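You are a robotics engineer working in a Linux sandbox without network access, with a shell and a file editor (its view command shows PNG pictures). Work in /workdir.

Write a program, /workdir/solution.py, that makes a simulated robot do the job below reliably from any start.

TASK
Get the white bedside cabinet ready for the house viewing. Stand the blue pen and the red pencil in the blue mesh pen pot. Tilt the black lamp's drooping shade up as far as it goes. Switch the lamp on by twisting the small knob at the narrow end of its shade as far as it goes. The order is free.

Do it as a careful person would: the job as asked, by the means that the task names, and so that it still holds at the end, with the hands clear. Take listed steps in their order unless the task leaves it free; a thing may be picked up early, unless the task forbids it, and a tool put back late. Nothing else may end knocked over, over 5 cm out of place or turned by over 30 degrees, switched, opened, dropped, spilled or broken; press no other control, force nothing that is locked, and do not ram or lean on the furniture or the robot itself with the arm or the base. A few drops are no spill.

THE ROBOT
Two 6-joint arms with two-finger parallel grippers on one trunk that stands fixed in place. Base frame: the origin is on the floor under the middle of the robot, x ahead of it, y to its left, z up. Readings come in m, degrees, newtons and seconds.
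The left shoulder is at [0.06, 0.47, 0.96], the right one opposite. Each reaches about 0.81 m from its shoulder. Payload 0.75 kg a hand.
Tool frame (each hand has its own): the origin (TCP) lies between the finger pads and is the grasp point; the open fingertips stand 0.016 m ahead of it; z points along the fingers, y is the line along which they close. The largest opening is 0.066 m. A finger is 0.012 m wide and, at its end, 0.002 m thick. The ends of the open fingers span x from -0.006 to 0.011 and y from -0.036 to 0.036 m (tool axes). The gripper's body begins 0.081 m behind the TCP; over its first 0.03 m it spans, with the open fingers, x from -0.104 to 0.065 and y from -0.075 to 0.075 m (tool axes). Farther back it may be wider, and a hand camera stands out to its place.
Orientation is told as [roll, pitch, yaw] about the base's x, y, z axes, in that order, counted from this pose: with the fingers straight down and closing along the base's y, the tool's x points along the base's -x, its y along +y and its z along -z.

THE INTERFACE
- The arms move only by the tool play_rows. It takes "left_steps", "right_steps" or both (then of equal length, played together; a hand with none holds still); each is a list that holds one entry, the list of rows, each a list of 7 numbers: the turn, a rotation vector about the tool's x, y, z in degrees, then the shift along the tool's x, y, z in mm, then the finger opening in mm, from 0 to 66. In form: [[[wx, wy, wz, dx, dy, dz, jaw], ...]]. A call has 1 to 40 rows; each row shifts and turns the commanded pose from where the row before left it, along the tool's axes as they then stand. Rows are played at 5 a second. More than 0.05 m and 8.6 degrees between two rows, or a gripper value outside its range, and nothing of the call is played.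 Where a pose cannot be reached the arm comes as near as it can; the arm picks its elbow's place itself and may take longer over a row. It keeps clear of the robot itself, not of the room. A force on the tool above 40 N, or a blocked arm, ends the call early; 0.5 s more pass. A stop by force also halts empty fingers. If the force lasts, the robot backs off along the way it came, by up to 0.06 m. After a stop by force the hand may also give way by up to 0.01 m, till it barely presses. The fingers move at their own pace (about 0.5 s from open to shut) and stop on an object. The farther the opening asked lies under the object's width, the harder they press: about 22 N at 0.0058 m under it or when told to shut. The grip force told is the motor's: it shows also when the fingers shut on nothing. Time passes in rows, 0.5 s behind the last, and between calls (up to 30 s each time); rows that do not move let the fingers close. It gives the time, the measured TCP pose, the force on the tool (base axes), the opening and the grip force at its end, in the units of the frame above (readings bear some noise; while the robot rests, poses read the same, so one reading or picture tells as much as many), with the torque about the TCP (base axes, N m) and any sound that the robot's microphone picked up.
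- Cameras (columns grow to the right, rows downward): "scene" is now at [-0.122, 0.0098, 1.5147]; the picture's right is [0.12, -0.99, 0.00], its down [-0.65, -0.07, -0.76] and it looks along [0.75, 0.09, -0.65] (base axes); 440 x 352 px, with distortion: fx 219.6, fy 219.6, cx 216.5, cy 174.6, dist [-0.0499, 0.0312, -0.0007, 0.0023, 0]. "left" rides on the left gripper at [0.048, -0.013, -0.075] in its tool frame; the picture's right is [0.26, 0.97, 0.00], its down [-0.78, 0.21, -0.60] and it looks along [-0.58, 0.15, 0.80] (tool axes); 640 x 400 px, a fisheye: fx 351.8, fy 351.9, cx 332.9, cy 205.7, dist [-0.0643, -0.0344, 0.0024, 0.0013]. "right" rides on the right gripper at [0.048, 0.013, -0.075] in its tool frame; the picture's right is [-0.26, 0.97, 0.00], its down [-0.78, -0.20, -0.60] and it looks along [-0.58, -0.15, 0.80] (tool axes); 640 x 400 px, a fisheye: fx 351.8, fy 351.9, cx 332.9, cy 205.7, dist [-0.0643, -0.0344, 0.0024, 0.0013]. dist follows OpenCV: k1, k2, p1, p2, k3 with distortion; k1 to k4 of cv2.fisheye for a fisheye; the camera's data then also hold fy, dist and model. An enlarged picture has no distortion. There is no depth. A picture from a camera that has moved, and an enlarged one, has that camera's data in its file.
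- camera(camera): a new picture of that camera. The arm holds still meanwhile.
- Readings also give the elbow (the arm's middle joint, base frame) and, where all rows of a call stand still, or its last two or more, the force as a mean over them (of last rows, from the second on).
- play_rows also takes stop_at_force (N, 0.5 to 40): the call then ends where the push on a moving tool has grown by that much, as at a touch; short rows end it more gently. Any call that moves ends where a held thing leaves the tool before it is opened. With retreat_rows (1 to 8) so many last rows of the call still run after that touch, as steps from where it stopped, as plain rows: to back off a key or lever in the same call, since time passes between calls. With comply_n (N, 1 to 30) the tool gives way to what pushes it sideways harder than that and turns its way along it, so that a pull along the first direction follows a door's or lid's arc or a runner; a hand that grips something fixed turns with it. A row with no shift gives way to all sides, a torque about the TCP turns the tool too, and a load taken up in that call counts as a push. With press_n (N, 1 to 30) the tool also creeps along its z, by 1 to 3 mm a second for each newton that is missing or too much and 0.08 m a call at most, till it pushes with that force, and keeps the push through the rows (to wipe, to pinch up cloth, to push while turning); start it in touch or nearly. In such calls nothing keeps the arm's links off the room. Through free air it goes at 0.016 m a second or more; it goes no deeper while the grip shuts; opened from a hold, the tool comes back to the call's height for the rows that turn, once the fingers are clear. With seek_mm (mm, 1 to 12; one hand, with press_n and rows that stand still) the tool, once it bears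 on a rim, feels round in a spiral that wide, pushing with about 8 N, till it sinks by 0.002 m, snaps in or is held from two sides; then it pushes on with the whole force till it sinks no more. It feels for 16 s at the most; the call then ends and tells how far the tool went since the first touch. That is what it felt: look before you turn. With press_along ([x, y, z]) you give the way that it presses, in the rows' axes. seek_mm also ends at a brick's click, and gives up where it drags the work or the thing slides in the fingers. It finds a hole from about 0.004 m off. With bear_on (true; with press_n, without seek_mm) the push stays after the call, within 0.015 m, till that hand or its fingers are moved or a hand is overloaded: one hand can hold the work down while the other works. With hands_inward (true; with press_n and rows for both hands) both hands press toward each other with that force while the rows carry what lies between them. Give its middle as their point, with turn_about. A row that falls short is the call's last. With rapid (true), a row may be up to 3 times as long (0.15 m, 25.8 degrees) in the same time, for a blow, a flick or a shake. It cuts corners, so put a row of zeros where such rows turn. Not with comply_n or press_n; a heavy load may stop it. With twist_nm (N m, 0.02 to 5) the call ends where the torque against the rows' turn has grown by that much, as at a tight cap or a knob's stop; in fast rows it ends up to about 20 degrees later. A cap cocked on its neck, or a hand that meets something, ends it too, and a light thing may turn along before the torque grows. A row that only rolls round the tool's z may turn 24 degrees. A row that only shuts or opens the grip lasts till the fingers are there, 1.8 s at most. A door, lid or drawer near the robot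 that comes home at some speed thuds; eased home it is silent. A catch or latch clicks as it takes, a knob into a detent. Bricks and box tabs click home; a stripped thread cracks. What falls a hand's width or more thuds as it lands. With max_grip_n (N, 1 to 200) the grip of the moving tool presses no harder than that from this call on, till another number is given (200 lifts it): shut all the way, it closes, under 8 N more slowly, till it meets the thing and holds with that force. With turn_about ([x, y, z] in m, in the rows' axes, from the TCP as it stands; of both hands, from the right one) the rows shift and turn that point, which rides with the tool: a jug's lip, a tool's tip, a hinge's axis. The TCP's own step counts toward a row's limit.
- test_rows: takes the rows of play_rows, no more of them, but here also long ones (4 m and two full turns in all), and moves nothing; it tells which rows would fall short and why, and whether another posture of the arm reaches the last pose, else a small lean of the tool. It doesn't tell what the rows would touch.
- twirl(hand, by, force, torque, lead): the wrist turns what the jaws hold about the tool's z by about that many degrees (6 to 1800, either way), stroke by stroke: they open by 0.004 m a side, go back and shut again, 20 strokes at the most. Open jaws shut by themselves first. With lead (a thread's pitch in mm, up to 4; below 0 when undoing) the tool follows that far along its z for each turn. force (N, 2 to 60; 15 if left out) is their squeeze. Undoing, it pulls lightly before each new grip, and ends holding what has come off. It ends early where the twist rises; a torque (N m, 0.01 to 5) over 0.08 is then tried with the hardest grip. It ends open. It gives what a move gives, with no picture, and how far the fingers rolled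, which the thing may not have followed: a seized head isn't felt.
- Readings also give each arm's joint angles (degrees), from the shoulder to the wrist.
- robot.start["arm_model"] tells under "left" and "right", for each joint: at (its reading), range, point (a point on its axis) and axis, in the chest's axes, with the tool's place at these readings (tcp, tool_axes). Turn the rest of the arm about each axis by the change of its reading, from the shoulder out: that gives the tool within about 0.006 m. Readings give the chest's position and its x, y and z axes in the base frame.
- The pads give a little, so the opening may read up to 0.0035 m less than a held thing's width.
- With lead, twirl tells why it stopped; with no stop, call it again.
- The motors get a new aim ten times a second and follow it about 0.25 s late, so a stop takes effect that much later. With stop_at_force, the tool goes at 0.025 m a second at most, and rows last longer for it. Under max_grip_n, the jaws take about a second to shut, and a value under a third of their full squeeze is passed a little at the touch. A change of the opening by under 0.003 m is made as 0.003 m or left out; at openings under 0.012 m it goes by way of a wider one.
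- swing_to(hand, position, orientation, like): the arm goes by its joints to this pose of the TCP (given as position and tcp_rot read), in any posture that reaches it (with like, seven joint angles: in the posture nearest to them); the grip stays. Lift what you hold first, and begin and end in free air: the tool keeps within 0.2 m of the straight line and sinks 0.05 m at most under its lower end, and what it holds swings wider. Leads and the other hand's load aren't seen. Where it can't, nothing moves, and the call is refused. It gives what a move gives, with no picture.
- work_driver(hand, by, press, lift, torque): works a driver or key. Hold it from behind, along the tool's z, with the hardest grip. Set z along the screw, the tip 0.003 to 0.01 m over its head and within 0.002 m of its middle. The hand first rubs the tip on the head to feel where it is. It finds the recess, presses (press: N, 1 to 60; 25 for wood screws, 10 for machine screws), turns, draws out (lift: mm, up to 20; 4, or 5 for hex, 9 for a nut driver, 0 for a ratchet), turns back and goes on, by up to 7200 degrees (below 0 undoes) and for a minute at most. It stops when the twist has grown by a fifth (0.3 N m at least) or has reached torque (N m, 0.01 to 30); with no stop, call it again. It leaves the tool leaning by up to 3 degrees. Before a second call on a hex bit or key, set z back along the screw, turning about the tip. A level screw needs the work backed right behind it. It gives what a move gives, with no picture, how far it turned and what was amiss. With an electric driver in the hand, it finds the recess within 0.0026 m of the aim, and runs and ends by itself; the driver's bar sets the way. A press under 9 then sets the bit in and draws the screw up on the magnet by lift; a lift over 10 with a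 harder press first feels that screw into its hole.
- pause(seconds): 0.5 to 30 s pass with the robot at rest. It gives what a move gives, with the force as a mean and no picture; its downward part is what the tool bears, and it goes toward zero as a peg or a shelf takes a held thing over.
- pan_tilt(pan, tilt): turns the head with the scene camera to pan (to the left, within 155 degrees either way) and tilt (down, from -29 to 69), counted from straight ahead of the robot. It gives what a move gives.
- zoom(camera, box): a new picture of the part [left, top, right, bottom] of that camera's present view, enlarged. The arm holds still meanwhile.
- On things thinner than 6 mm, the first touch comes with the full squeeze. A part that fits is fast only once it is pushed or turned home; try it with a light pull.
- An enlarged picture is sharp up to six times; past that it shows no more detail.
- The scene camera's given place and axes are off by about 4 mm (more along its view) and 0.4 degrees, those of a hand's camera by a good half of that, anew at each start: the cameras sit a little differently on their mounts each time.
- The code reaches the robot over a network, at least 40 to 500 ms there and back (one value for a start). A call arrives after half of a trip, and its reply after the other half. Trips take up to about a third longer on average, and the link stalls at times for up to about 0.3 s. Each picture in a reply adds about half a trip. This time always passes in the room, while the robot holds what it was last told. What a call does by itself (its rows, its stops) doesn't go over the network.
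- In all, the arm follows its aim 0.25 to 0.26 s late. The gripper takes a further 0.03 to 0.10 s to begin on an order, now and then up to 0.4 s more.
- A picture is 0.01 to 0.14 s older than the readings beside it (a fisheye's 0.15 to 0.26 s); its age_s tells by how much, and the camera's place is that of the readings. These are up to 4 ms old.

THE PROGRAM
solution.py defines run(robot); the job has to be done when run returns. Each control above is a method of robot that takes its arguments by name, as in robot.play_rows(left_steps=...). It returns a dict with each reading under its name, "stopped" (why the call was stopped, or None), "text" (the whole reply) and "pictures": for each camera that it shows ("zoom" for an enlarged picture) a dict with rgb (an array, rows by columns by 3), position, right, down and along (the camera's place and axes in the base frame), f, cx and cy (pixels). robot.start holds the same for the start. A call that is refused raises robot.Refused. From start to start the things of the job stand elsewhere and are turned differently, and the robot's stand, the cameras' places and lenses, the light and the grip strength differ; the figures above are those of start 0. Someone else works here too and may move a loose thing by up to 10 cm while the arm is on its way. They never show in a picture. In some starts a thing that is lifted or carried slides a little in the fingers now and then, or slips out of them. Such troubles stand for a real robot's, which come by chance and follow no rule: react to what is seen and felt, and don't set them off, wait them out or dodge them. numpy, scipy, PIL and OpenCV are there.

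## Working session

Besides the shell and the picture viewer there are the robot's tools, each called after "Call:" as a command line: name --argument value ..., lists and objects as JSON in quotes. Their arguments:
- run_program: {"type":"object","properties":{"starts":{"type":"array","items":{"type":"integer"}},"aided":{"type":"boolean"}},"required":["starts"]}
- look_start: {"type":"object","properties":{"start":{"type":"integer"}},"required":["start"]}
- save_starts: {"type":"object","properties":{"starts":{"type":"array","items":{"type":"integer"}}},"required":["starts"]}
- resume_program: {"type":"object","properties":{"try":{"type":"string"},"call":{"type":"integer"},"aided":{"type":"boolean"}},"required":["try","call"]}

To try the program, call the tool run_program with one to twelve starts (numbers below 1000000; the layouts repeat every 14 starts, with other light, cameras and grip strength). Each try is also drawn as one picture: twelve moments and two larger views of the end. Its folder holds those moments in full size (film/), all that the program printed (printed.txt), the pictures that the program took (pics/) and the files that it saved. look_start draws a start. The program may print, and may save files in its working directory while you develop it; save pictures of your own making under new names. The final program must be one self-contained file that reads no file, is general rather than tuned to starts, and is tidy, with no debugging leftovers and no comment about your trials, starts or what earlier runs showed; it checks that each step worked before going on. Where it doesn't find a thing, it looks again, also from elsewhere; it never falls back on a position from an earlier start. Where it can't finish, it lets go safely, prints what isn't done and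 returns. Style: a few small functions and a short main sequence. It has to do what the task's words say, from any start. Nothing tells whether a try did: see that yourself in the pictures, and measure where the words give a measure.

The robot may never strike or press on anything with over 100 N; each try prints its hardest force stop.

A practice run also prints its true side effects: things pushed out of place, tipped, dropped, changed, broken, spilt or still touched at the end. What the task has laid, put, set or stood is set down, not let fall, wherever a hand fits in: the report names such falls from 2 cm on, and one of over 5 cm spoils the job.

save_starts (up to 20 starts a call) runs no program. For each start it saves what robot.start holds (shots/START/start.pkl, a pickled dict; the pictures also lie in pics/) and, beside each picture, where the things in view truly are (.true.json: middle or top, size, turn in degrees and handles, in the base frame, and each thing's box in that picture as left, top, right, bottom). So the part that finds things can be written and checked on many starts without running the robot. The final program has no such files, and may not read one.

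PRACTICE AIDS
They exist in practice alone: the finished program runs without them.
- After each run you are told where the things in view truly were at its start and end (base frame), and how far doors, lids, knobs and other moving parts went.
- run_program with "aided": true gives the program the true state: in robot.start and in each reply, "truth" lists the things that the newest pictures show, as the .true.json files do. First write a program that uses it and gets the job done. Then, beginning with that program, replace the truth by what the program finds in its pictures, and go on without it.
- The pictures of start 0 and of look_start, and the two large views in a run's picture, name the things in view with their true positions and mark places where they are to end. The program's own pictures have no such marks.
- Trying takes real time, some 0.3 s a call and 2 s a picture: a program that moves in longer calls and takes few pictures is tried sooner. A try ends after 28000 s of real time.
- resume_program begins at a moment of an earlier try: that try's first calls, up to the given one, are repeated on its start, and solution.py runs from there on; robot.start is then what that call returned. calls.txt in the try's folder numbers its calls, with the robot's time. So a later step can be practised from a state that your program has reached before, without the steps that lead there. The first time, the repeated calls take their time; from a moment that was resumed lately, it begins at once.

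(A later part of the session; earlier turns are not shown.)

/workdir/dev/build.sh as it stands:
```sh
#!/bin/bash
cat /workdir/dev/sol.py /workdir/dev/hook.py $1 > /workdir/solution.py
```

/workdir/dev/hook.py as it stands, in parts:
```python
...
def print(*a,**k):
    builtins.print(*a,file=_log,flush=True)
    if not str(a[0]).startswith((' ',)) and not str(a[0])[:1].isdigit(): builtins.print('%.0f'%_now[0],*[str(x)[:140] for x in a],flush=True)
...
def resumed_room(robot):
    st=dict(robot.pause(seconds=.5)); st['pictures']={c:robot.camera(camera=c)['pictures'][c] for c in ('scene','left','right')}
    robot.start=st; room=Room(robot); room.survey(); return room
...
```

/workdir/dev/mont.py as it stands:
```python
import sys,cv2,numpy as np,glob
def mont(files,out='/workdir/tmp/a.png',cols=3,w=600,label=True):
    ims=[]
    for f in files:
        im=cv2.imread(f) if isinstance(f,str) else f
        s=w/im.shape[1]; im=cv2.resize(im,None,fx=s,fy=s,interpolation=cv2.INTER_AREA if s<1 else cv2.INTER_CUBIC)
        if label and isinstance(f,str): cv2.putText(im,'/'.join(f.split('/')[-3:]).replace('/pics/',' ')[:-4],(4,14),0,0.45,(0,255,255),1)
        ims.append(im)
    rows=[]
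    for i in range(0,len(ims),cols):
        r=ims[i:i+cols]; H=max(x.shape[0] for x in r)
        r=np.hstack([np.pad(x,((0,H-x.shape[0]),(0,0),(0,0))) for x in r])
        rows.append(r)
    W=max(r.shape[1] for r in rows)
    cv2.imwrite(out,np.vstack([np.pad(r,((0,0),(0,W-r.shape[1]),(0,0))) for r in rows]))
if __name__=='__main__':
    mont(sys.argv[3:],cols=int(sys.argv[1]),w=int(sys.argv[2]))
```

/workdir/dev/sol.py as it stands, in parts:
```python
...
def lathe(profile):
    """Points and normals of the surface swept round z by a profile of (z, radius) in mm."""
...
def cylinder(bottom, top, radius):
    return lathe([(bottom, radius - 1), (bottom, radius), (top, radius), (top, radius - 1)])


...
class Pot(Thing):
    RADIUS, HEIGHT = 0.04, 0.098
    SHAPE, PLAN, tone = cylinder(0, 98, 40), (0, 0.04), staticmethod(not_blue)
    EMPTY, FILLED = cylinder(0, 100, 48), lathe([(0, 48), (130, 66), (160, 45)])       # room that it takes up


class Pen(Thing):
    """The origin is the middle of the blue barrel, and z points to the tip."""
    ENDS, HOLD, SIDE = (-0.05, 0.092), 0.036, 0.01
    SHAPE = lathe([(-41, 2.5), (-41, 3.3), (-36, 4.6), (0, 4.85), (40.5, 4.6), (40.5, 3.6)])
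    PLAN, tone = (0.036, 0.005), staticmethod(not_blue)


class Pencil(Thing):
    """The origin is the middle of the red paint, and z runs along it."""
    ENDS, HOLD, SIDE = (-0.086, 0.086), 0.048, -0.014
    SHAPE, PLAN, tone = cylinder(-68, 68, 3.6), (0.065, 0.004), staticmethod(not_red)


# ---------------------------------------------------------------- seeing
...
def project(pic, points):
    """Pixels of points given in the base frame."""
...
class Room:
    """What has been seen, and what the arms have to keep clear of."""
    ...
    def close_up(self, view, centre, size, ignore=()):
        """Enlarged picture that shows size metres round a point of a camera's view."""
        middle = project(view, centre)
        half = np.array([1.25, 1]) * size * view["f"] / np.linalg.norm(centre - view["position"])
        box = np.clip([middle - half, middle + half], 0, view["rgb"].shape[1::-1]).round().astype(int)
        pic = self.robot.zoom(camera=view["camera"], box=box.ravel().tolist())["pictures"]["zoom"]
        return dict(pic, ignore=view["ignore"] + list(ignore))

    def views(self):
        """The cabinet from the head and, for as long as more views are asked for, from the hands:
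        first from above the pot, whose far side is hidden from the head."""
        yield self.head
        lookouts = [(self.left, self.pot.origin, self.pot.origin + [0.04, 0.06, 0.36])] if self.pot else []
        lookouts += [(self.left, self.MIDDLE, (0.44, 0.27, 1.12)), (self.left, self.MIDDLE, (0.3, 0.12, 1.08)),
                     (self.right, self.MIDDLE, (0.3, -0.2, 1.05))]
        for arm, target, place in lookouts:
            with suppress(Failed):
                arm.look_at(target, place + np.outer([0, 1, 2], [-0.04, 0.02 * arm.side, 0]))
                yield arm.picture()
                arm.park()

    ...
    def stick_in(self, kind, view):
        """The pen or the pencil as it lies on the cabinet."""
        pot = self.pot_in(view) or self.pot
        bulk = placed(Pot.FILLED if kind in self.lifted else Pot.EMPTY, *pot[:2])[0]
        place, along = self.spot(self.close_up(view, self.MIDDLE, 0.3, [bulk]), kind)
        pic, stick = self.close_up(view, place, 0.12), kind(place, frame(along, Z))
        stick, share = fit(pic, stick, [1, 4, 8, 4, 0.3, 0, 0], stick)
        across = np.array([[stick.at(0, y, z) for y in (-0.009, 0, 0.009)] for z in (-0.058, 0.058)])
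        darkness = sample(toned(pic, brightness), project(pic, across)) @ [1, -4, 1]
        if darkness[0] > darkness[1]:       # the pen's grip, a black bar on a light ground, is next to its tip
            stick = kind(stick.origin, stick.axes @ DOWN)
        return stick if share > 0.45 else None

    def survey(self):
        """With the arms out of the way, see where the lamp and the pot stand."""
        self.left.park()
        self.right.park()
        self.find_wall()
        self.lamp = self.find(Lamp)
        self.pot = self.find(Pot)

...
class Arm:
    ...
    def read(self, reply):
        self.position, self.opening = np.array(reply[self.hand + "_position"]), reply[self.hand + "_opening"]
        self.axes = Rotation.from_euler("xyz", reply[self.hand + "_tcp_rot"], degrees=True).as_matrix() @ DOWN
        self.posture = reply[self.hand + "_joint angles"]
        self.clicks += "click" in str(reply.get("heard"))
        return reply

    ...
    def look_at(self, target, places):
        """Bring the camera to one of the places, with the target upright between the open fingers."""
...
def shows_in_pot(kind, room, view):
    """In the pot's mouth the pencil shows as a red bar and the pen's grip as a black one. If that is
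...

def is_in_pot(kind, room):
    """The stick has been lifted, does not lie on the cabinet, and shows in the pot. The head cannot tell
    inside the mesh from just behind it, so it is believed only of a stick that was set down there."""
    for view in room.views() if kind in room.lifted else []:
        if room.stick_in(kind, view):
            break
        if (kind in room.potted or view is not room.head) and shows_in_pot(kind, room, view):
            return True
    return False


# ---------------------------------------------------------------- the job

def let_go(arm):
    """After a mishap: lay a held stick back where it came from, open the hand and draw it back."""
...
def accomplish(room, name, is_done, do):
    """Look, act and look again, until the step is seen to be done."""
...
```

Call:
run_program --starts '[203,204,205,206,208,211]' --aided true

```text
start 203: the program ran to its end; ended at 386 s after 280 calls; force stops 0; side effects: none; picture: runs/040_start203/film.png
truly, at the start (base frame, m): pen middle [0.36, 0.333, 0.725], turned 63.0 degrees; pen pot middle [0.489, 0.134, 0.769], turned 17.0 degrees; pencil middle [0.363, 0.165, 0.724], turned -100.0 degrees; lamp shade middle [0.447, 0.049, 0.986], turned to -28.0 degrees (shut -30.0, open 35.0); chest-side window middle [0.666, -0.695, 1.165], slid to -0.0 (shut 0.0, open 0.5)
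truly, at the end (base frame, m): pen middle [0.49, 0.131, 0.782], turned 107.0 degrees; pen pot middle [0.487, 0.136, 0.769], turned 18.0 degrees; pencil middle [0.504, 0.123, 0.798], turned -77.0 degrees; lamp shade middle [0.455, 0.053, 1.047], turned to 34.9 degrees (shut -30.0, open 35.0); desk lamp middle [0.466, -0.042, 0.871], turned -84.0 degrees
truly, parts that move: lamp shade turns from -30 (shut) to 35 (open) degrees: -28 at the start, -28.3 to 35 on the way, 34.9 at the end; chest-side window slides from 0 (shut) to 500 (open) mm: -0 at the start, -0 to -0 on the way, -0 at the end; lamp switch turns from 0 (shut) to 90 (open) degrees: -0 at the start, -0 to -0 on the way, 0 at the end; tide pools book cover turns from 0 (shut) to 180 (open) degrees: -0 at the start, -0 to -0 on the way, -0 at the end; cabinet left door turns from 0 (shut) to 105 (open) degrees: 0 at the start, 0 to 0 on the way, 0 at the end; cabinet right door turns from 0 (shut) to 105 (open) degrees: 0 at the start, 0 to 0 on the way, 0 at the end
110 none cam-pot [-0.04  0.1   0.36] lying [True, True] in [False, False]
238 pen cam-pot [-0.04  0.1   0.36] lying [False, True] in [False, False]
380 both cam-pot [-0.04  0.1   0.36] lying [False, False] in [False, True]

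start 204: the program crashed; ended at 515 s after 349 calls; force stops 0; side effects: none; picture: runs/040_start204/film.png
truly, at the start (base frame, m): pen middle [0.403, 0.232, 0.725], turned -26.0 degrees; pen pot middle [0.536, 0.256, 0.769], turned -15.0 degrees; pencil middle [0.582, 0.065, 0.724], turned 157.0 degrees; lamp shade middle [0.497, -0.001, 0.986], turned to -28.0 degrees (shut -30.0, open 35.0); lamp switch middle [0.504, -0.053, 1.063], turned to -0.0 degrees (shut 0.0, open 90.0)
truly, at the end (base frame, m): pen middle [0.536, 0.251, 0.783], turned 110.0 degrees; pen pot middle [0.536, 0.256, 0.769], turned -15.0 degrees; pencil middle [0.551, 0.243, 0.797], turned -78.0 degrees; lamp shade middle [0.516, 0.0, 1.047], turned to 34.9 degrees (shut -30.0, open 35.0)
truly, parts that move: lamp shade turns from -30 (shut) to 35 (open) degrees: -28 at the start, -28.3 to 35 on the way, 34.9 at the end; lamp switch turns from 0 (shut) to 90 (open) degrees: -0 at the start, -0 to -0 on the way, 0 at the end; tide pools book cover turns from 0 (shut) to 180 (open) degrees: -0 at the start, -0 to -0 on the way, -0 at the end; cabinet left door turns from 0 (shut) to 105 (open) degrees: 0 at the start, 0 to 0 on the way, 0 at the end; cabinet right door turns from 0 (shut) to 105 (open) degrees: 0 at the start, 0 to 0 on the way, 0 at the end
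121 none cam-pot [-0.04  0.1   0.36] lying [False, True] in [False, False]
164 pen: the left hand does not see the pen where it was
237 pen: stopped in row 6 (left hand): the held thing left the tool; the commanded pose is now the measured one
370 pen cam-pot [-0.04  0.1   0.36] lying [False, True] in [False, False]
Traceback (most recent call last):
  File "solution.py", line 1020, in run
    accomplish(room, 'pencil', partial(is_in_pot, Pencil), partial(put_in_pot, Pencil)); above(room, 'both')
                                                                                         ~~~~~^^^^^^^^^^^^^^
  File "solution.py", line 1013, in above
    print(tag, 'cam-pot', (view['position'] - room.pot.origin).round(2), 'lying', [bool(room.stick_in(k, view)) for k in (Pen, Pencil)],
                                                                                        ~~~~~~~~~~~~~^^^^^^^^^
  File "solution.py", line 382, in stick_in
    pic, stick = self.close_up(view, place, 0.12), kind(place, frame(along, Z))
                 ~~~~~~~~~~~~~^^^^^^^^^^^^^^^^^^^
  File "solution.py", line 992, in _close
    try: return _cu(self,*a)
                ~~~^^^^^^^^^
  File "solution.py", line 310, in close_up
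    pic = self.robot.zoom(camera=view["camera"], box=box.ravel().tolist())["pictures"]["zoom"]
          ~~~~~~~~~~~~~~~^^^^^^^^^^^^^^^^^^^^^^^^^^^^^^^^^^^^^^^^^^^^^^^^^
  File "solution.py", line 990, in zoom
    r=rb.zoom(**k); _truth(r); return r
Refused: the box must be [left, top, right, bottom]

start 205: the program ran to its end; ended at 349 s after 258 calls; force stops 0; side effects: none; picture: runs/040_start205/film.png
truly, at the start (base frame, m): pen middle [0.479, 0.152, 0.725], turned -19.0 degrees; pen pot middle [0.349, 0.292, 0.769], turned 41.0 degrees; pencil middle [0.334, 0.059, 0.724], turned 75.0 degrees; lamp shade middle [0.447, -0.001, 0.986], turned to -28.0 degrees (shut -30.0, open 35.0); lamp switch middle [0.454, -0.053, 1.063], turned to -0.0 degrees (shut 0.0, open 90.0); desk lamp middle [0.46, -0.095, 0.871], turned -82.0 degrees
truly, at the end (base frame, m): pen middle [0.344, 0.286, 0.782], turned 109.0 degrees; pen pot middle [0.346, 0.293, 0.769], turned 42.0 degrees; pencil middle [0.36, 0.28, 0.798], turned -78.0 degrees; lamp shade middle [0.463, 0.002, 1.047], turned to 34.9 degrees (shut -30.0, open 35.0)
truly, parts that move: lamp shade turns from -30 (shut) to 35 (open) degrees: -28 at the start, -28.3 to 35 on the way, 34.9 at the end; lamp switch turns from 0 (shut) to 90 (open) degrees: -0 at the start, -0 to -0 on the way, 0 at the end; tide pools book cover turns from 0 (shut) to 180 (open) degrees: -0 at the start, -0 to -0 on the way, -0 at the end; cabinet left door turns from 0 (shut) to 105 (open) degrees: 0 at the start, 0 to 0 on the way, 0 at the end; cabinet right door turns from 0 (shut) to 105 (open) degrees: 0 at the start, 0 to 0 on the way, 0 at the end
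102 none cam-pot [0.04 0.06 0.36] lying [False, True] in [False, False]
219 pen cam-pot [0.04 0.06 0.36] lying [False, True] in [False, False]
344 both cam-pot [0.04 0.06 0.36] lying [False, False] in [False, True]

start 206: the program ran to its end; ended at 353 s after 272 calls; force stops 0; side effects: none; picture: runs/040_start206/film.png
truly, at the start (base frame, m): pen middle [0.388, 0.162, 0.725], turned 79.0 degrees; pen pot middle [0.495, 0.147, 0.769], turned 153.0 degrees; pencil middle [0.303, 0.04, 0.724], turned 103.0 degrees; lamp shade middle [0.447, -0.001, 0.986], turned to -28.0 degrees (shut -30.0, open 35.0); lamp switch middle [0.454, -0.053, 1.063], turned to -0.0 degrees (shut 0.0, open 90.0); desk lamp middle [0.46, -0.095, 0.871], turned -82.0 degrees
truly, at the end (base frame, m): pen middle [0.492, 0.142, 0.782], turned 91.0 degrees; pen pot middle [0.495, 0.147, 0.769], turned 153.0 degrees; pencil middle [0.503, 0.131, 0.797], turned -91.0 degrees; lamp shade middle [0.474, 0.001, 1.047], turned to 34.9 degrees (shut -30.0, open 35.0); desk lamp middle [0.471, -0.094, 0.871], turned -92.0 degrees
truly, parts that move: lamp shade turns from -30 (shut) to 35 (open) degrees: -28 at the start, -28.3 to 35 on the way, 34.9 at the end; lamp switch turns from 0 (shut) to 90 (open) degrees: -0 at the start, -0 to -0 on the way, 0 at the end; tide pools book cover turns from 0 (shut) to 180 (open) degrees: -0 at the start, -0 to -0 on the way, -0 at the end; cabinet left door turns from 0 (shut) to 105 (open) degrees: 0 at the start, 0 to 0 on the way, 0 at the end; cabinet right door turns from 0 (shut) to 105 (open) degrees: 0 at the start, 0 to 0 on the way, 0 at the end
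104 none cam-pot [-0.04  0.1   0.35] lying [True, True] in [False, False]
225 pen cam-pot [-0.04  0.1   0.35] lying [False, True] in [False, False]
349 both cam-pot [-0.04  0.1   0.35] lying [False, False] in [False, True]

start 208: the program ran to its end; ended at 468 s after 299 calls; force stops 0; side effects: none; picture: runs/040_start208/film.png
truly, at the start (base frame, m): pen middle [0.389, 0.158, 0.725], turned 89.0 degrees; pen pot middle [0.562, 0.271, 0.769], turned -159.0 degrees; pencil middle [0.335, 0.039, 0.724], turned 161.0 degrees; lamp shade middle [0.447, -0.001, 0.986], turned to -28.0 degrees (shut -30.0, open 35.0); lamp switch middle [0.454, -0.053, 1.063], turned to -0.0 degrees (shut 0.0, open 90.0); desk lamp middle [0.46, -0.095, 0.871], turned -82.0 degrees
truly, at the end (base frame, m): pen middle [0.573, 0.257, 0.79], turned -31.0 degrees; pen pot middle [0.559, 0.272, 0.769], turned -159.0 degrees; pencil middle [0.574, 0.266, 0.796], turned -19.0 degrees; lamp shade middle [0.464, 0.001, 1.047], turned to 34.9 degrees (shut -30.0, open 35.0)
truly, parts that move: lamp shade turns from -30 (shut) to 35 (open) degrees: -28 at the start, -28.3 to 35 on the way, 34.9 at the end; lamp switch turns from 0 (shut) to 90 (open) degrees: -0 at the start, -0 to -0 on the way, 0 at the end; cabinet left door turns from 0 (shut) to 105 (open) degrees: 0 at the start, 0 to 0 on the way, 0 at the end; tide pools book cover turns from 0 (shut) to 180 (open) degrees: -0 at the start, -0 to -0 on the way, -0 at the end; cabinet right door turns from 0 (shut) to 105 (open) degrees: 0 at the start, 0 to 0 on the way, 0 at the end
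116 none cam-pot [-0.04  0.1   0.36] lying [True, True] in [False, False]
259 pen cam-pot [-0.04  0.1   0.36] lying [False, True] in [False, False]
305 pencil: the left hand does not see the pencil where it was
460 both cam-pot [-0.04  0.1   0.36] lying [False, False] in [False, True]

start 211: the program ran to its end; ended at 459 s after 325 calls; force stops 0; side effects: none; picture: runs/040_start211/film.png
truly, at the start (base frame, m): pen middle [0.48, 0.162, 0.725], turned 139.0 degrees; pen pot middle [0.432, 0.329, 0.769], turned -108.0 degrees; pencil middle [0.344, 0.049, 0.724], turned -92.0 degrees; lamp shade middle [0.447, 0.049, 0.986], turned to -28.0 degrees (shut -30.0, open 35.0); lamp switch middle [0.454, -0.003, 1.063], turned to -0.0 degrees (shut 0.0, open 90.0); desk lamp middle [0.46, -0.045, 0.871], turned -82.0 degrees
truly, at the end (base frame, m): pen middle [0.427, 0.323, 0.783], turned -86.0 degrees; pen pot middle [0.431, 0.329, 0.769], turned -108.0 degrees; pencil middle [0.438, 0.314, 0.795], turned 90.0 degrees; lamp shade middle [0.478, 0.058, 1.047], turned to 34.7 degrees (shut -30.0, open 35.0)
truly, parts that move: lamp shade turns from -30 (shut) to 35 (open) degrees: -28 at the start, -28.3 to 35 on the way, 34.7 at the end; lamp switch turns from 0 (shut) to 90 (open) degrees: -0 at the start, -0 to -0 on the way, 0 at the end; tide pools book cover turns from 0 (shut) to 180 (open) degrees: -0 at the start, -0 to -0 on the way, -0 at the end; cabinet left door turns from 0 (shut) to 105 (open) degrees: 0 at the start, 0 to 0 on the way, 0 at the end; cabinet right door turns from 0 (shut) to 105 (open) degrees: 0 at the start, 0 to 0 on the way, 0 at the end
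195 none cam-pot [0.04 0.06 0.36] lying [False, True] in [False, False]
313 pen cam-pot [0.04 0.06 0.36] lying [False, True] in [True, False]
455 both cam-pot [0.04 0.06 0.36] lying [False, False] in [True, True]
```

```bash
cd /workdir/runs; python /workdir/dev/mont.py 6 380 040_start2*/above_none.png 040_start2*/above_pen.png 040_start2*/above_both.png
```

```text
(no output)
```

View /workdir/tmp/a.png

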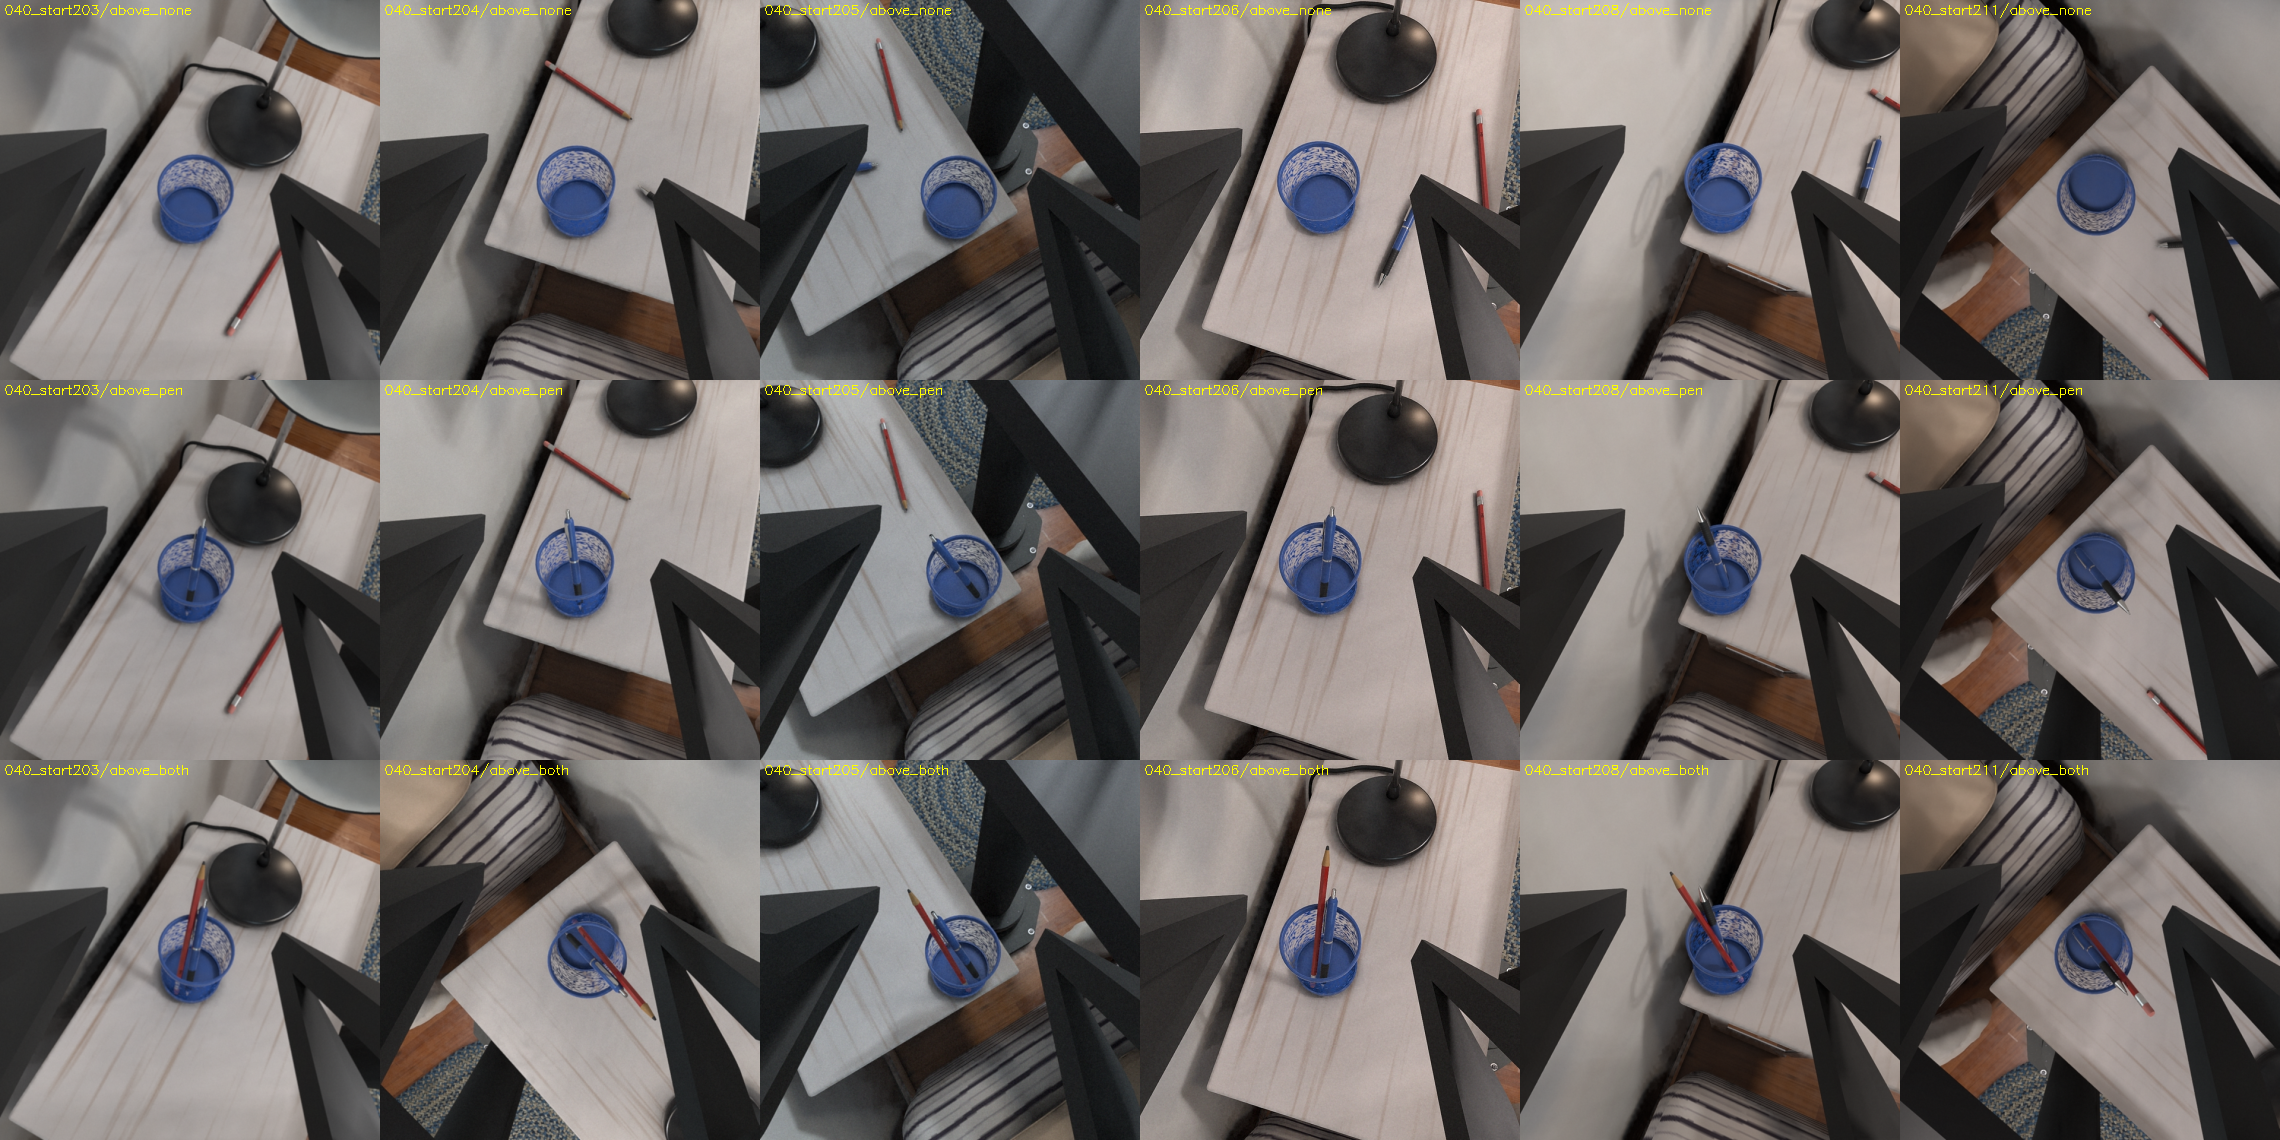

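```bash
cd /workdir/dev; python - <<'E'
s=open('final.py').read()
def rep(old,new):
    global s
    assert s.count(old)==1,old; s=s.replace(old,new)
rep('''        lookouts = [(self.left, self.pot.origin, self.pot.origin + [0.04, 0.06, 0.36])] if self.pot else []
''','''        lookouts = [(self.left, self.pot.origin, self.pot.origin + [0.06, 0.07, 0.36])] if self.pot else []
''')
rep('''        for arm, target, place in lookouts:
            with suppress(Failed):
                arm.look_at(target, place + np.outer([0, 1, 2], [-0.04, 0.02 * arm.side, 0]))
''','''        for arm, target, (x, y, z) in lookouts:
            with suppress(Failed):
                arm.look_at(target, [(x, y, z), (x - 0.05, y + 0.04 * arm.side, z)])
''')
rep('''        middle = project(view, centre)
        half = np.array([1.25, 1]) * size * view["f"] / np.linalg.norm(centre - view["position"])
        box = np.clip([middle - half, middle + half], 0, view["rgb"].shape[1::-1]).round().astype(int)
''','''        corner = view["rgb"].shape[1::-1]
        middle = np.clip(project(view, centre), 0, corner)
        half = np.array([1.25, 1]) * size * view["f"] / np.linalg.norm(centre - view["position"])
        box = np.clip([middle - half, middle + half], 0, corner).round().astype(int)
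''')
rep('''    EMPTY, FILLED = cylinder(0, 100, 48), lathe([(0, 48), (130, 66), (160, 45)])       # room that it takes up
''','''    BULK = cylinder(0, 100, 48)                             # the room that it takes up
''')
rep('''    PLAN, tone = (0.036, 0.005), staticmethod(not_blue)
''','''    PLAN, tone = (0.036, 0.005), staticmethod(not_blue)
    IN_POT = lathe([(0, 48), (115, 53), (142, 42)])         # the room that the pot takes up with it inside
''')
rep('''    SHAPE, PLAN, tone = cylinder(-68, 68, 3.6), (0.065, 0.004), staticmethod(not_red)
''','''    SHAPE, PLAN, tone = cylinder(-68, 68, 3.6), (0.065, 0.004), staticmethod(not_red)
    IN_POT = lathe([(0, 48), (130, 66), (160, 45)])
''')
rep('Pot.FILLED if kind in self.lifted else Pot.EMPTY','kind.IN_POT if kind in self.lifted else Pot.BULK')
old=s[s.index('def is_in_pot(kind, room):'):s.index('# ---------------------------------------------------------------- the job')]
rep(old,'''def is_in_pot(kind, room):
    """The stick has been lifted, does not lie on the cabinet, and shows in the pot. The head cannot tell inside
    the mesh from just behind it, so its view alone is enough only for a stick that was set down in the pot."""
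    shown = False
    for view in room.views() if kind in room.lifted else []:
        if room.stick_in(kind, view):
            break
        shown = shown or shows_in_pot(kind, room, view)
        if shown and (kind in room.potted or view is not room.head):
            return True
    return False


''')
open('final.py','w').write(s)
E
awk 'length>120' final.py; cp final.py sol.py; grep -n "zoom" /workdir/runs/039_start201/calls.txt | awk '$2>560 && $2<582' | head -3; cat > res1.py <<'E'
def run(robot):
    room = resumed_room(robot); room.lifted.add(Pen); print('  WALL', room.wall)
    print('head says', room.stick_in(Pen, room.head), shows_in_pot(Pen, room, room.head))
    print('done?', accomplish(room, 'pen', partial(is_in_pot, Pen), partial(put_in_pot, Pen)))
    room.potted.clear(); room.survey(); print('as a stray', is_in_pot(Pen, room))
E
./build.sh res1.py
```

```text
290:290 572.9 s zoom
291:291 573.5 s zoom
292:292 574.1 s zoom
```

Call:
resume_program --try "039_start201" --call 289 --aided true

```text
start 201: the program ran to its end; ended at 752 s after 124 calls; force stops 0; side effects: none; picture: runs/041_start201/film.png
truly, at the start (base frame, m): pen middle [0.34, 0.121, 0.725], turned 119.0 degrees; pen pot middle [0.408, 0.267, 0.769], turned 179.0 degrees; pencil middle [0.557, 0.085, 0.724], turned 108.0 degrees; lamp shade middle [0.447, -0.001, 0.986], turned to -28.0 degrees (shut -30.0, open 35.0); lamp switch middle [0.454, -0.053, 1.063], turned to -0.0 degrees (shut 0.0, open 90.0); desk lamp middle [0.46, -0.095, 0.871], turned -82.0 degrees
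truly, at the end (base frame, m): pen middle [0.401, 0.256, 0.79], turned -96.0 degrees; pen pot middle [0.412, 0.273, 0.769], turned -177.0 degrees; pencil middle [0.557, 0.085, 0.724], turned 108.0 degrees; lamp shade middle [0.478, 0.003, 1.047], turned to 34.9 degrees (shut -30.0, open 35.0)
truly, parts that move: lamp shade turns from -30 (shut) to 35 (open) degrees: -28 at the start, -28.4 to 35 on the way, 34.9 at the end; lamp switch turns from 0 (shut) to 90 (open) degrees: -0 at the start, -0 to -0 on the way, 0 at the end; cabinet left door turns from 0 (shut) to 105 (open) degrees: 0 at the start, 0 to 0 on the way, 0 at the end; tide pools book cover turns from 0 (shut) to 180 (open) degrees: -0 at the start, -0 to -0 on the way, -0 at the end; cabinet right door turns from 0 (shut) to 105 (open) degrees: 0 at the start, 0 to 0 on the way, 0 at the end
574 head says None False
722 done? True
749 as a stray True
```

```bash
cd /workdir/dev; cat > stress3.py <<'E'
_rooms=[]; _ri=Room.__init__
def _init(self,robot): _ri(self,robot); _rooms.append(self)
Room.__init__=_init
_run=run
def run(robot):
    _run(robot); room=_rooms[0]; room.potted.clear(); out=[]
    for k in (Pen,Pencil):
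        room.survey(); t=_now[0]; out.append((is_in_pot(k,room), round(_now[0]-t)))
    print('as strays', out)
E
./build.sh stress3.py
```

```text
(no output)
```

Call:
run_program --starts '[212,213,214,215,216,217,218,219,220,221,222,223]' --aided true

```text
start 212: the program ran to its end; ended at 508 s after 371 calls; force stops 0; side effects: none; picture: runs/042_start212/film.png
truly, at the start (base frame, m): pen middle [0.376, 0.212, 0.725], turned 33.0 degrees; pen pot middle [0.566, 0.203, 0.769], turned -145.0 degrees; pencil middle [0.559, 0.108, 0.724], turned 168.0 degrees; lamp shade middle [0.497, -0.001, 0.986], turned to -28.0 degrees (shut -30.0, open 35.0); lamp switch middle [0.504, -0.053, 1.063], turned to -0.0 degrees (shut 0.0, open 90.0)
truly, at the end (base frame, m): pen middle [0.568, 0.199, 0.782], turned 123.0 degrees; pen pot middle [0.566, 0.203, 0.769], turned -144.0 degrees; pencil middle [0.582, 0.195, 0.797], turned -56.0 degrees; lamp shade middle [0.518, 0.004, 1.047], turned to 34.7 degrees (shut -30.0, open 35.0)
truly, parts that move: lamp shade turns from -30 (shut) to 35 (open) degrees: -28 at the start, -28.3 to 35 on the way, 34.7 at the end; lamp switch turns from 0 (shut) to 90 (open) degrees: -0 at the start, -0 to 90 on the way, 90 at the end; tide pools book cover turns from 0 (shut) to 180 (open) degrees: -0 at the start, -0 to -0 on the way, -0 at the end; cabinet left door turns from 0 (shut) to 105 (open) degrees: 0 at the start, 0 to 0 on the way, 0 at the end; cabinet right door turns from 0 (shut) to 105 (open) degrees: 0 at the start, 0 to 0 on the way, 0 at the end
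473 All done.
507 as strays [(True, 13), (True, 13)]

start 213: the program ran to its end; ended at 446 s after 323 calls; force stops 0; side effects: none; picture: runs/042_start213/film.png
truly, at the start (base frame, m): pen middle [0.314, 0.139, 0.725], turned 37.0 degrees; pen pot middle [0.398, 0.305, 0.769], turned -179.0 degrees; pencil middle [0.535, 0.112, 0.724], turned -65.0 degrees; lamp shade middle [0.447, -0.001, 0.986], turned to -28.0 degrees (shut -30.0, open 35.0); lamp switch middle [0.454, -0.053, 1.063], turned to -0.0 degrees (shut 0.0, open 90.0); desk lamp middle [0.46, -0.095, 0.871], turned -82.0 degrees
truly, at the end (base frame, m): pen middle [0.399, 0.3, 0.783], turned -62.0 degrees; pen pot middle [0.398, 0.305, 0.769], turned -179.0 degrees; pencil middle [0.414, 0.295, 0.796], turned 111.0 degrees; lamp shade middle [0.467, 0.003, 1.047], turned to 34.7 degrees (shut -30.0, open 35.0)
truly, parts that move: lamp shade turns from -30 (shut) to 35 (open) degrees: -28 at the start, -28.3 to 35 on the way, 34.7 at the end; lamp switch turns from 0 (shut) to 90 (open) degrees: -0 at the start, -0 to 90 on the way, 90 at the end; cabinet left door turns from 0 (shut) to 105 (open) degrees: 0 at the start, 0 to 0 on the way, 0 at the end; tide pools book cover turns from 0 (shut) to 180 (open) degrees: -0 at the start, -0 to -0 on the way, -0 at the end; cabinet right door turns from 0 (shut) to 105 (open) degrees: 0 at the start, 0 to 0 on the way, 0 at the end
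410 All done.
444 as strays [(True, 12), (True, 13)]

start 214: the program ran to its end; ended at 499 s after 371 calls; force stops 0; side effects: none; picture: runs/042_start214/film.png
truly, at the start (base frame, m): pen middle [0.316, 0.212, 0.725], turned -139.0 degrees; pen pot middle [0.544, 0.207, 0.769], turned -84.0 degrees; pencil middle [0.354, 0.067, 0.724], turned 19.0 degrees; lamp shade middle [0.447, -0.001, 0.986], turned to -28.0 degrees (shut -30.0, open 35.0); lamp switch middle [0.454, -0.053, 1.063], turned to -0.0 degrees (shut 0.0, open 90.0); desk lamp middle [0.46, -0.095, 0.871], turned -82.0 degrees
truly, at the end (base frame, m): pen middle [0.543, 0.187, 0.792], turned -85.0 degrees; pen pot middle [0.542, 0.208, 0.769], turned -84.0 degrees; pencil middle [0.551, 0.196, 0.795], turned 123.0 degrees; lamp shade middle [0.466, 0.002, 1.047], turned to 34.6 degrees (shut -30.0, open 35.0)
truly, parts that move: lamp shade turns from -30 (shut) to 35 (open) degrees: -28 at the start, -28.3 to 35 on the way, 34.6 at the end; lamp switch turns from 0 (shut) to 90 (open) degrees: -0 at the start, -0 to 90 on the way, 90 at the end; cabinet left door turns from 0 (shut) to 105 (open) degrees: 0 at the start, 0 to 0 on the way, 0 at the end; tide pools book cover turns from 0 (shut) to 180 (open) degrees: -0 at the start, -0 to -0 on the way, -0 at the end; cabinet right door turns from 0 (shut) to 105 (open) degrees: 0 at the start, 0 to 0 on the way, 0 at the end
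123 standing the pen in the pot: the left hand does not see the pen where it was
464 All done.
498 as strays [(True, 14), (True, 12)]

start 215: the program ran to its end; ended at 451 s after 334 calls; force stops 0; side effects: none; picture: runs/042_start215/film.png
truly, at the start (base frame, m): pen middle [0.34, 0.121, 0.725], turned 119.0 degrees; pen pot middle [0.408, 0.267, 0.769], turned 179.0 degrees; pencil middle [0.557, 0.085, 0.724], turned 108.0 degrees; lamp shade middle [0.447, -0.001, 0.986], turned to -28.0 degrees (shut -30.0, open 35.0); lamp switch middle [0.454, -0.053, 1.063], turned to -0.0 degrees (shut 0.0, open 90.0); desk lamp middle [0.46, -0.095, 0.871], turned -82.0 degrees
truly, at the end (base frame, m): pen middle [0.404, 0.26, 0.783], turned -74.0 degrees; pen pot middle [0.408, 0.267, 0.769], turned 180.0 degrees; pencil middle [0.421, 0.251, 0.798], turned -92.0 degrees; lamp shade middle [0.467, 0.003, 1.047], turned to 34.4 degrees (shut -30.0, open 35.0)
truly, parts that move: lamp shade turns from -30 (shut) to 35 (open) degrees: -28 at the start, -28.3 to 35 on the way, 34.4 at the end; lamp switch turns from 0 (shut) to 90 (open) degrees: -0 at the start, -0 to 90 on the way, 90 at the end; tide pools book cover turns from 0 (shut) to 180 (open) degrees: -0 at the start, -0 to -0 on the way, -0 at the end; cabinet left door turns from 0 (shut) to 105 (open) degrees: 0 at the start, 0 to 0 on the way, 0 at the end; cabinet right door turns from 0 (shut) to 105 (open) degrees: 0 at the start, 0 to 0 on the way, 0 at the end
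416 All done.
450 as strays [(True, 13), (True, 13)]

start 216: the program ran to its end; ended at 515 s after 369 calls; force stops 0; side effects: none; picture: runs/042_start216/film.png
truly, at the start (base frame, m): pen middle [0.332, 0.113, 0.725], turned -26.0 degrees; pen pot middle [0.374, 0.268, 0.769], turned 60.0 degrees; pencil middle [0.506, 0.122, 0.724], turned -3.0 degrees; lamp shade middle [0.447, -0.001, 0.986], turned to -28.0 degrees (shut -30.0, open 35.0); lamp switch middle [0.454, -0.053, 1.063], turned to -0.0 degrees (shut 0.0, open 90.0); desk lamp middle [0.46, -0.095, 0.871], turned -82.0 degrees
truly, at the end (base frame, m): pen middle [0.378, 0.264, 0.783], turned -62.0 degrees; pen pot middle [0.375, 0.268, 0.769], turned 59.0 degrees; pencil middle [0.393, 0.259, 0.797], turned 110.0 degrees; lamp shade middle [0.464, 0.002, 1.047], turned to 35.0 degrees (shut -30.0, open 35.0)
truly, parts that move: lamp shade turns from -30 (shut) to 35 (open) degrees: -28 at the start, -28.3 to 35 on the way, 35 at the end; lamp switch turns from 0 (shut) to 90 (open) degrees: -0 at the start, -0 to 90 on the way, 90 at the end; tide pools book cover turns from 0 (shut) to 180 (open) degrees: -0 at the start, -0 to -0 on the way, -0 at the end; cabinet left door turns from 0 (shut) to 105 (open) degrees: 0 at the start, 0 to 0 on the way, 0 at the end; cabinet right door turns from 0 (shut) to 105 (open) degrees: 0 at the start, 0 to 0 on the way, 0 at the end
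145 standing the pen in the pot: stopped in row 7 (left hand): the held thing left the tool; the commanded pose is now the measured one
487 All done.
514 as strays [(True, 10), (True, 10)]

start 217: the program ran to its end; ended at 667 s after 464 calls; force stops 0; side effects: none; picture: runs/042_start217/film.png
truly, at the start (base frame, m): pen middle [0.36, 0.333, 0.725], turned 63.0 degrees; pen pot middle [0.489, 0.134, 0.769], turned 17.0 degrees; pencil middle [0.363, 0.165, 0.724], turned -100.0 degrees; lamp shade middle [0.447, 0.049, 0.986], turned to -28.0 degrees (shut -30.0, open 35.0); chest-side window middle [0.666, -0.695, 1.165], slid to -0.0 (shut 0.0, open 0.5)
truly, at the end (base frame, m): pen middle [0.487, 0.129, 0.783], turned 88.0 degrees; pen pot middle [0.489, 0.134, 0.769], turned 17.0 degrees; pencil middle [0.504, 0.121, 0.797], turned -76.0 degrees; lamp shade middle [0.46, 0.052, 1.047], turned to 34.4 degrees (shut -30.0, open 35.0); desk lamp middle [0.465, -0.044, 0.871], turned -87.0 degrees
truly, parts that move: lamp shade turns from -30 (shut) to 35 (open) degrees: -28 at the start, -28.3 to 35 on the way, 34.4 at the end; chest-side window slides from 0 (shut) to 500 (open) mm: -0 at the start, -0 to -0 on the way, -0 at the end; lamp switch turns from 0 (shut) to 90 (open) degrees: -0 at the start, -0 to 90 on the way, 90 at the end; cabinet left door turns from 0 (shut) to 105 (open) degrees: 0 at the start, 0 to 0 on the way, 0 at the end; tide pools book cover turns from 0 (shut) to 180 (open) degrees: -0 at the start, -0 to -0 on the way, -0 at the end; cabinet right door turns from 0 (shut) to 105 (open) degrees: 0 at the start, 0 to 0 on the way, 0 at the end
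256 standing the pencil in the pot: it is not seen in the hand
359 standing the pencil in the pot: it is not seen in the hand
632 All done.
665 as strays [(True, 12), (True, 13)]

start 218: the program ran to its end; ended at 611 s after 365 calls; force stops 0; side effects: none; picture: runs/042_start218/film.png
truly, at the start (base frame, m): pen middle [0.403, 0.232, 0.725], turned -26.0 degrees; pen pot middle [0.536, 0.256, 0.769], turned -15.0 degrees; pencil middle [0.582, 0.065, 0.724], turned 157.0 degrees; lamp shade middle [0.497, -0.001, 0.986], turned to -28.0 degrees (shut -30.0, open 35.0); lamp switch middle [0.504, -0.053, 1.063], turned to -0.0 degrees (shut 0.0, open 90.0)
truly, at the end (base frame, m): pen middle [0.541, 0.253, 0.783], turned -49.0 degrees; pen pot middle [0.536, 0.256, 0.769], turned -15.0 degrees; pencil middle [0.56, 0.249, 0.8], turned -69.0 degrees; lamp shade middle [0.517, 0.004, 1.047], turned to 35.0 degrees (shut -30.0, open 35.0)
truly, parts that move: lamp shade turns from -30 (shut) to 35 (open) degrees: -28 at the start, -28.3 to 35 on the way, 35 at the end; lamp switch turns from 0 (shut) to 90 (open) degrees: -0 at the start, -0 to 90 on the way, 90 at the end; tide pools book cover turns from 0 (shut) to 180 (open) degrees: -0 at the start, -0 to -0 on the way, -0 at the end; cabinet left door turns from 0 (shut) to 105 (open) degrees: 0 at the start, 0 to 0 on the way, 0 at the end; cabinet right door turns from 0 (shut) to 105 (open) degrees: 0 at the start, 0 to 0 on the way, 0 at the end
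160 standing the pen in the pot: stopped in row 8 (left hand): the held thing left the tool; the commanded pose is now the measured one
563 All done.
608 as strays [(True, 19), (True, 16)]

start 219: the program ran to its end; ended at 430 s after 305 calls; force stops 0; side effects: none; picture: runs/042_start219/film.png
truly, at the start (base frame, m): pen middle [0.479, 0.152, 0.725], turned -19.0 degrees; pen pot middle [0.349, 0.292, 0.769], turned 41.0 degrees; pencil middle [0.334, 0.059, 0.724], turned 75.0 degrees; lamp shade middle [0.447, -0.001, 0.986], turned to -28.0 degrees (shut -30.0, open 35.0); lamp switch middle [0.454, -0.053, 1.063], turned to -0.0 degrees (shut 0.0, open 90.0); desk lamp middle [0.46, -0.095, 0.871], turned -82.0 degrees
truly, at the end (base frame, m): pen middle [0.345, 0.286, 0.782], turned 107.0 degrees; pen pot middle [0.345, 0.293, 0.769], turned 42.0 degrees; pencil middle [0.359, 0.279, 0.797], turned -78.0 degrees; lamp shade middle [0.46, 0.003, 1.047], turned to 35.0 degrees (shut -30.0, open 35.0)
truly, parts that move: lamp shade turns from -30 (shut) to 35 (open) degrees: -28 at the start, -28.3 to 35 on the way, 35 at the end; lamp switch turns from 0 (shut) to 90 (open) degrees: -0 at the start, -0 to 90 on the way, 90 at the end; cabinet left door turns from 0 (shut) to 105 (open) degrees: 0 at the start, 0 to 0 on the way, 0 at the end; tide pools book cover turns from 0 (shut) to 180 (open) degrees: -0 at the start, -0 to -0 on the way, -0 at the end; cabinet right door turns from 0 (shut) to 105 (open) degrees: 0 at the start, 0 to 0 on the way, 0 at the end
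404 All done.
429 as strays [(True, 10), (True, 10)]

start 220: the program ran to its end; ended at 516 s after 360 calls; force stops 0; side effects: none; picture: runs/042_start220/film.png
truly, at the start (base frame, m): pen middle [0.388, 0.162, 0.725], turned 79.0 degrees; pen pot middle [0.495, 0.147, 0.769], turned 153.0 degrees; pencil middle [0.303, 0.04, 0.724], turned 103.0 degrees; lamp shade middle [0.447, -0.001, 0.986], turned to -28.0 degrees (shut -30.0, open 35.0); lamp switch middle [0.454, -0.053, 1.063], turned to -0.0 degrees (shut 0.0, open 90.0); desk lamp middle [0.46, -0.095, 0.871], turned -82.0 degrees
truly, at the end (base frame, m): pen middle [0.489, 0.145, 0.783], turned 77.0 degrees; pen pot middle [0.496, 0.148, 0.769], turned 153.0 degrees; pencil middle [0.495, 0.132, 0.796], turned -105.0 degrees; lamp shade middle [0.475, 0.0, 1.047], turned to 34.9 degrees (shut -30.0, open 35.0); desk lamp middle [0.471, -0.096, 0.871], turned -92.0 degrees
truly, parts that move: lamp shade turns from -30 (shut) to 35 (open) degrees: -28 at the start, -28.3 to 35 on the way, 34.9 at the end; lamp switch turns from 0 (shut) to 90 (open) degrees: -0 at the start, -0 to 90 on the way, 90 at the end; tide pools book cover turns from 0 (shut) to 180 (open) degrees: -0 at the start, -0 to -0 on the way, -0 at the end; cabinet left door turns from 0 (shut) to 105 (open) degrees: 0 at the start, 0 to 0 on the way, 0 at the end; cabinet right door turns from 0 (shut) to 105 (open) degrees: 0 at the start, 0 to 0 on the way, 0 at the end
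477 All done.
513 as strays [(True, 13), (True, 14)]

start 221: the program ran to its end; ended at 512 s after 342 calls; force stops 0; side effects: none; picture: runs/042_start221/film.png
truly, at the start (base frame, m): pen middle [0.309, 0.067, 0.725], turned 94.0 degrees; pen pot middle [0.396, 0.275, 0.769], turned 31.0 degrees; pencil middle [0.467, 0.096, 0.724], turned -66.0 degrees; lamp shade middle [0.447, -0.001, 0.986], turned to -28.0 degrees (shut -30.0, open 35.0); lamp switch middle [0.454, -0.053, 1.063], turned to -0.0 degrees (shut 0.0, open 90.0); desk lamp middle [0.46, -0.095, 0.871], turned -82.0 degrees
truly, at the end (base frame, m): pen middle [0.395, 0.268, 0.784], turned -53.0 degrees; pen pot middle [0.395, 0.275, 0.769], turned 31.0 degrees; pencil middle [0.416, 0.265, 0.798], turned 106.0 degrees; lamp shade middle [0.466, 0.003, 1.047], turned to 34.4 degrees (shut -30.0, open 35.0)
truly, parts that move: lamp shade turns from -30 (shut) to 35 (open) degrees: -28 at the start, -28.3 to 35 on the way, 34.4 at the end; lamp switch turns from 0 (shut) to 90 (open) degrees: -0 at the start, -0 to 90 on the way, 90 at the end; cabinet left door turns from 0 (shut) to 105 (open) degrees: 0 at the start, 0 to 0 on the way, 0 at the end; tide pools book cover turns from 0 (shut) to 180 (open) degrees: -0 at the start, -0 to -0 on the way, -0 at the end; cabinet right door turns from 0 (shut) to 105 (open) degrees: 0 at the start, 0 to 0 on the way, 0 at the end
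470 All done.
510 as strays [(True, 15), (True, 15)]

start 222: the program ran to its end; ended at 482 s after 357 calls; force stops 0; side effects: none; picture: runs/042_start222/film.png
truly, at the start (base frame, m): pen middle [0.389, 0.158, 0.725], turned 89.0 degrees; pen pot middle [0.562, 0.271, 0.769], turned -159.0 degrees; pencil middle [0.335, 0.039, 0.724], turned 161.0 degrees; lamp shade middle [0.447, -0.001, 0.986], turned to -28.0 degrees (shut -30.0, open 35.0); lamp switch middle [0.454, -0.053, 1.063], turned to -0.0 degrees (shut 0.0, open 90.0); desk lamp middle [0.46, -0.095, 0.871], turned -82.0 degrees
truly, at the end (base frame, m): pen middle [0.56, 0.261, 0.783], turned -29.0 degrees; pen pot middle [0.559, 0.271, 0.769], turned -161.0 degrees; pencil middle [0.573, 0.265, 0.796], turned -29.0 degrees; lamp shade middle [0.463, 0.0, 1.047], turned to 34.6 degrees (shut -30.0, open 35.0); desk lamp middle [0.467, -0.095, 0.871], turned -88.0 degrees
truly, parts that move: lamp shade turns from -30 (shut) to 35 (open) degrees: -28 at the start, -28.3 to 35 on the way, 34.6 at the end; lamp switch turns from 0 (shut) to 90 (open) degrees: -0 at the start, -0 to 90 on the way, 90 at the end; cabinet left door turns from 0 (shut) to 105 (open) degrees: 0 at the start, 0 to 0 on the way, 0 at the end; tide pools book cover turns from 0 (shut) to 180 (open) degrees: -0 at the start, -0 to -0 on the way, -0 at the end; cabinet right door turns from 0 (shut) to 105 (open) degrees: 0 at the start, 0 to 0 on the way, 0 at the end
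450 All done.
480 as strays [(True, 12), (True, 12)]

start 223: the program ran to its end; ended at 751 s after 396 calls; force stops 0; side effects: none; picture: runs/042_start223/film.png
truly, at the start (base frame, m): pen middle [0.421, 0.257, 0.725], turned -130.0 degrees; pen pot middle [0.547, 0.213, 0.769], turned 128.0 degrees; pencil middle [0.333, 0.079, 0.724], turned 23.0 degrees; lamp shade middle [0.447, -0.001, 0.986], turned to -28.0 degrees (shut -30.0, open 35.0); lamp switch middle [0.454, -0.053, 1.063], turned to -0.0 degrees (shut 0.0, open 90.0); desk lamp middle [0.46, -0.095, 0.871], turned -82.0 degrees
truly, at the end (base frame, m): pen middle [0.545, 0.203, 0.783], turned -40.0 degrees; pen pot middle [0.544, 0.214, 0.769], turned 128.0 degrees; pencil middle [0.562, 0.208, 0.796], turned 124.0 degrees; lamp shade middle [0.463, 0.003, 1.047], turned to 34.4 degrees (shut -30.0, open 35.0)
truly, parts that move: lamp shade turns from -30 (shut) to 35 (open) degrees: -28 at the start, -28.4 to 35 on the way, 34.4 at the end; lamp switch turns from 0 (shut) to 90 (open) degrees: -0 at the start, -0 to 90 on the way, 90 at the end; tide pools book cover turns from 0 (shut) to 180 (open) degrees: -0 at the start, -0 to -0 on the way, -0 at the end; cabinet left door turns from 0 (shut) to 105 (open) degrees: 0 at the start, 0 to 0 on the way, 0 at the end; cabinet right door turns from 0 (shut) to 105 (open) degrees: 0 at the start, 0 to 0 on the way, 0 at the end
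339 standing the pencil in the pot: stopped in row 7 (left hand): the held thing left the tool; the commanded pose is now the measured one
694 All done.
746 as strays [(True, 20), (True, 20)]
```

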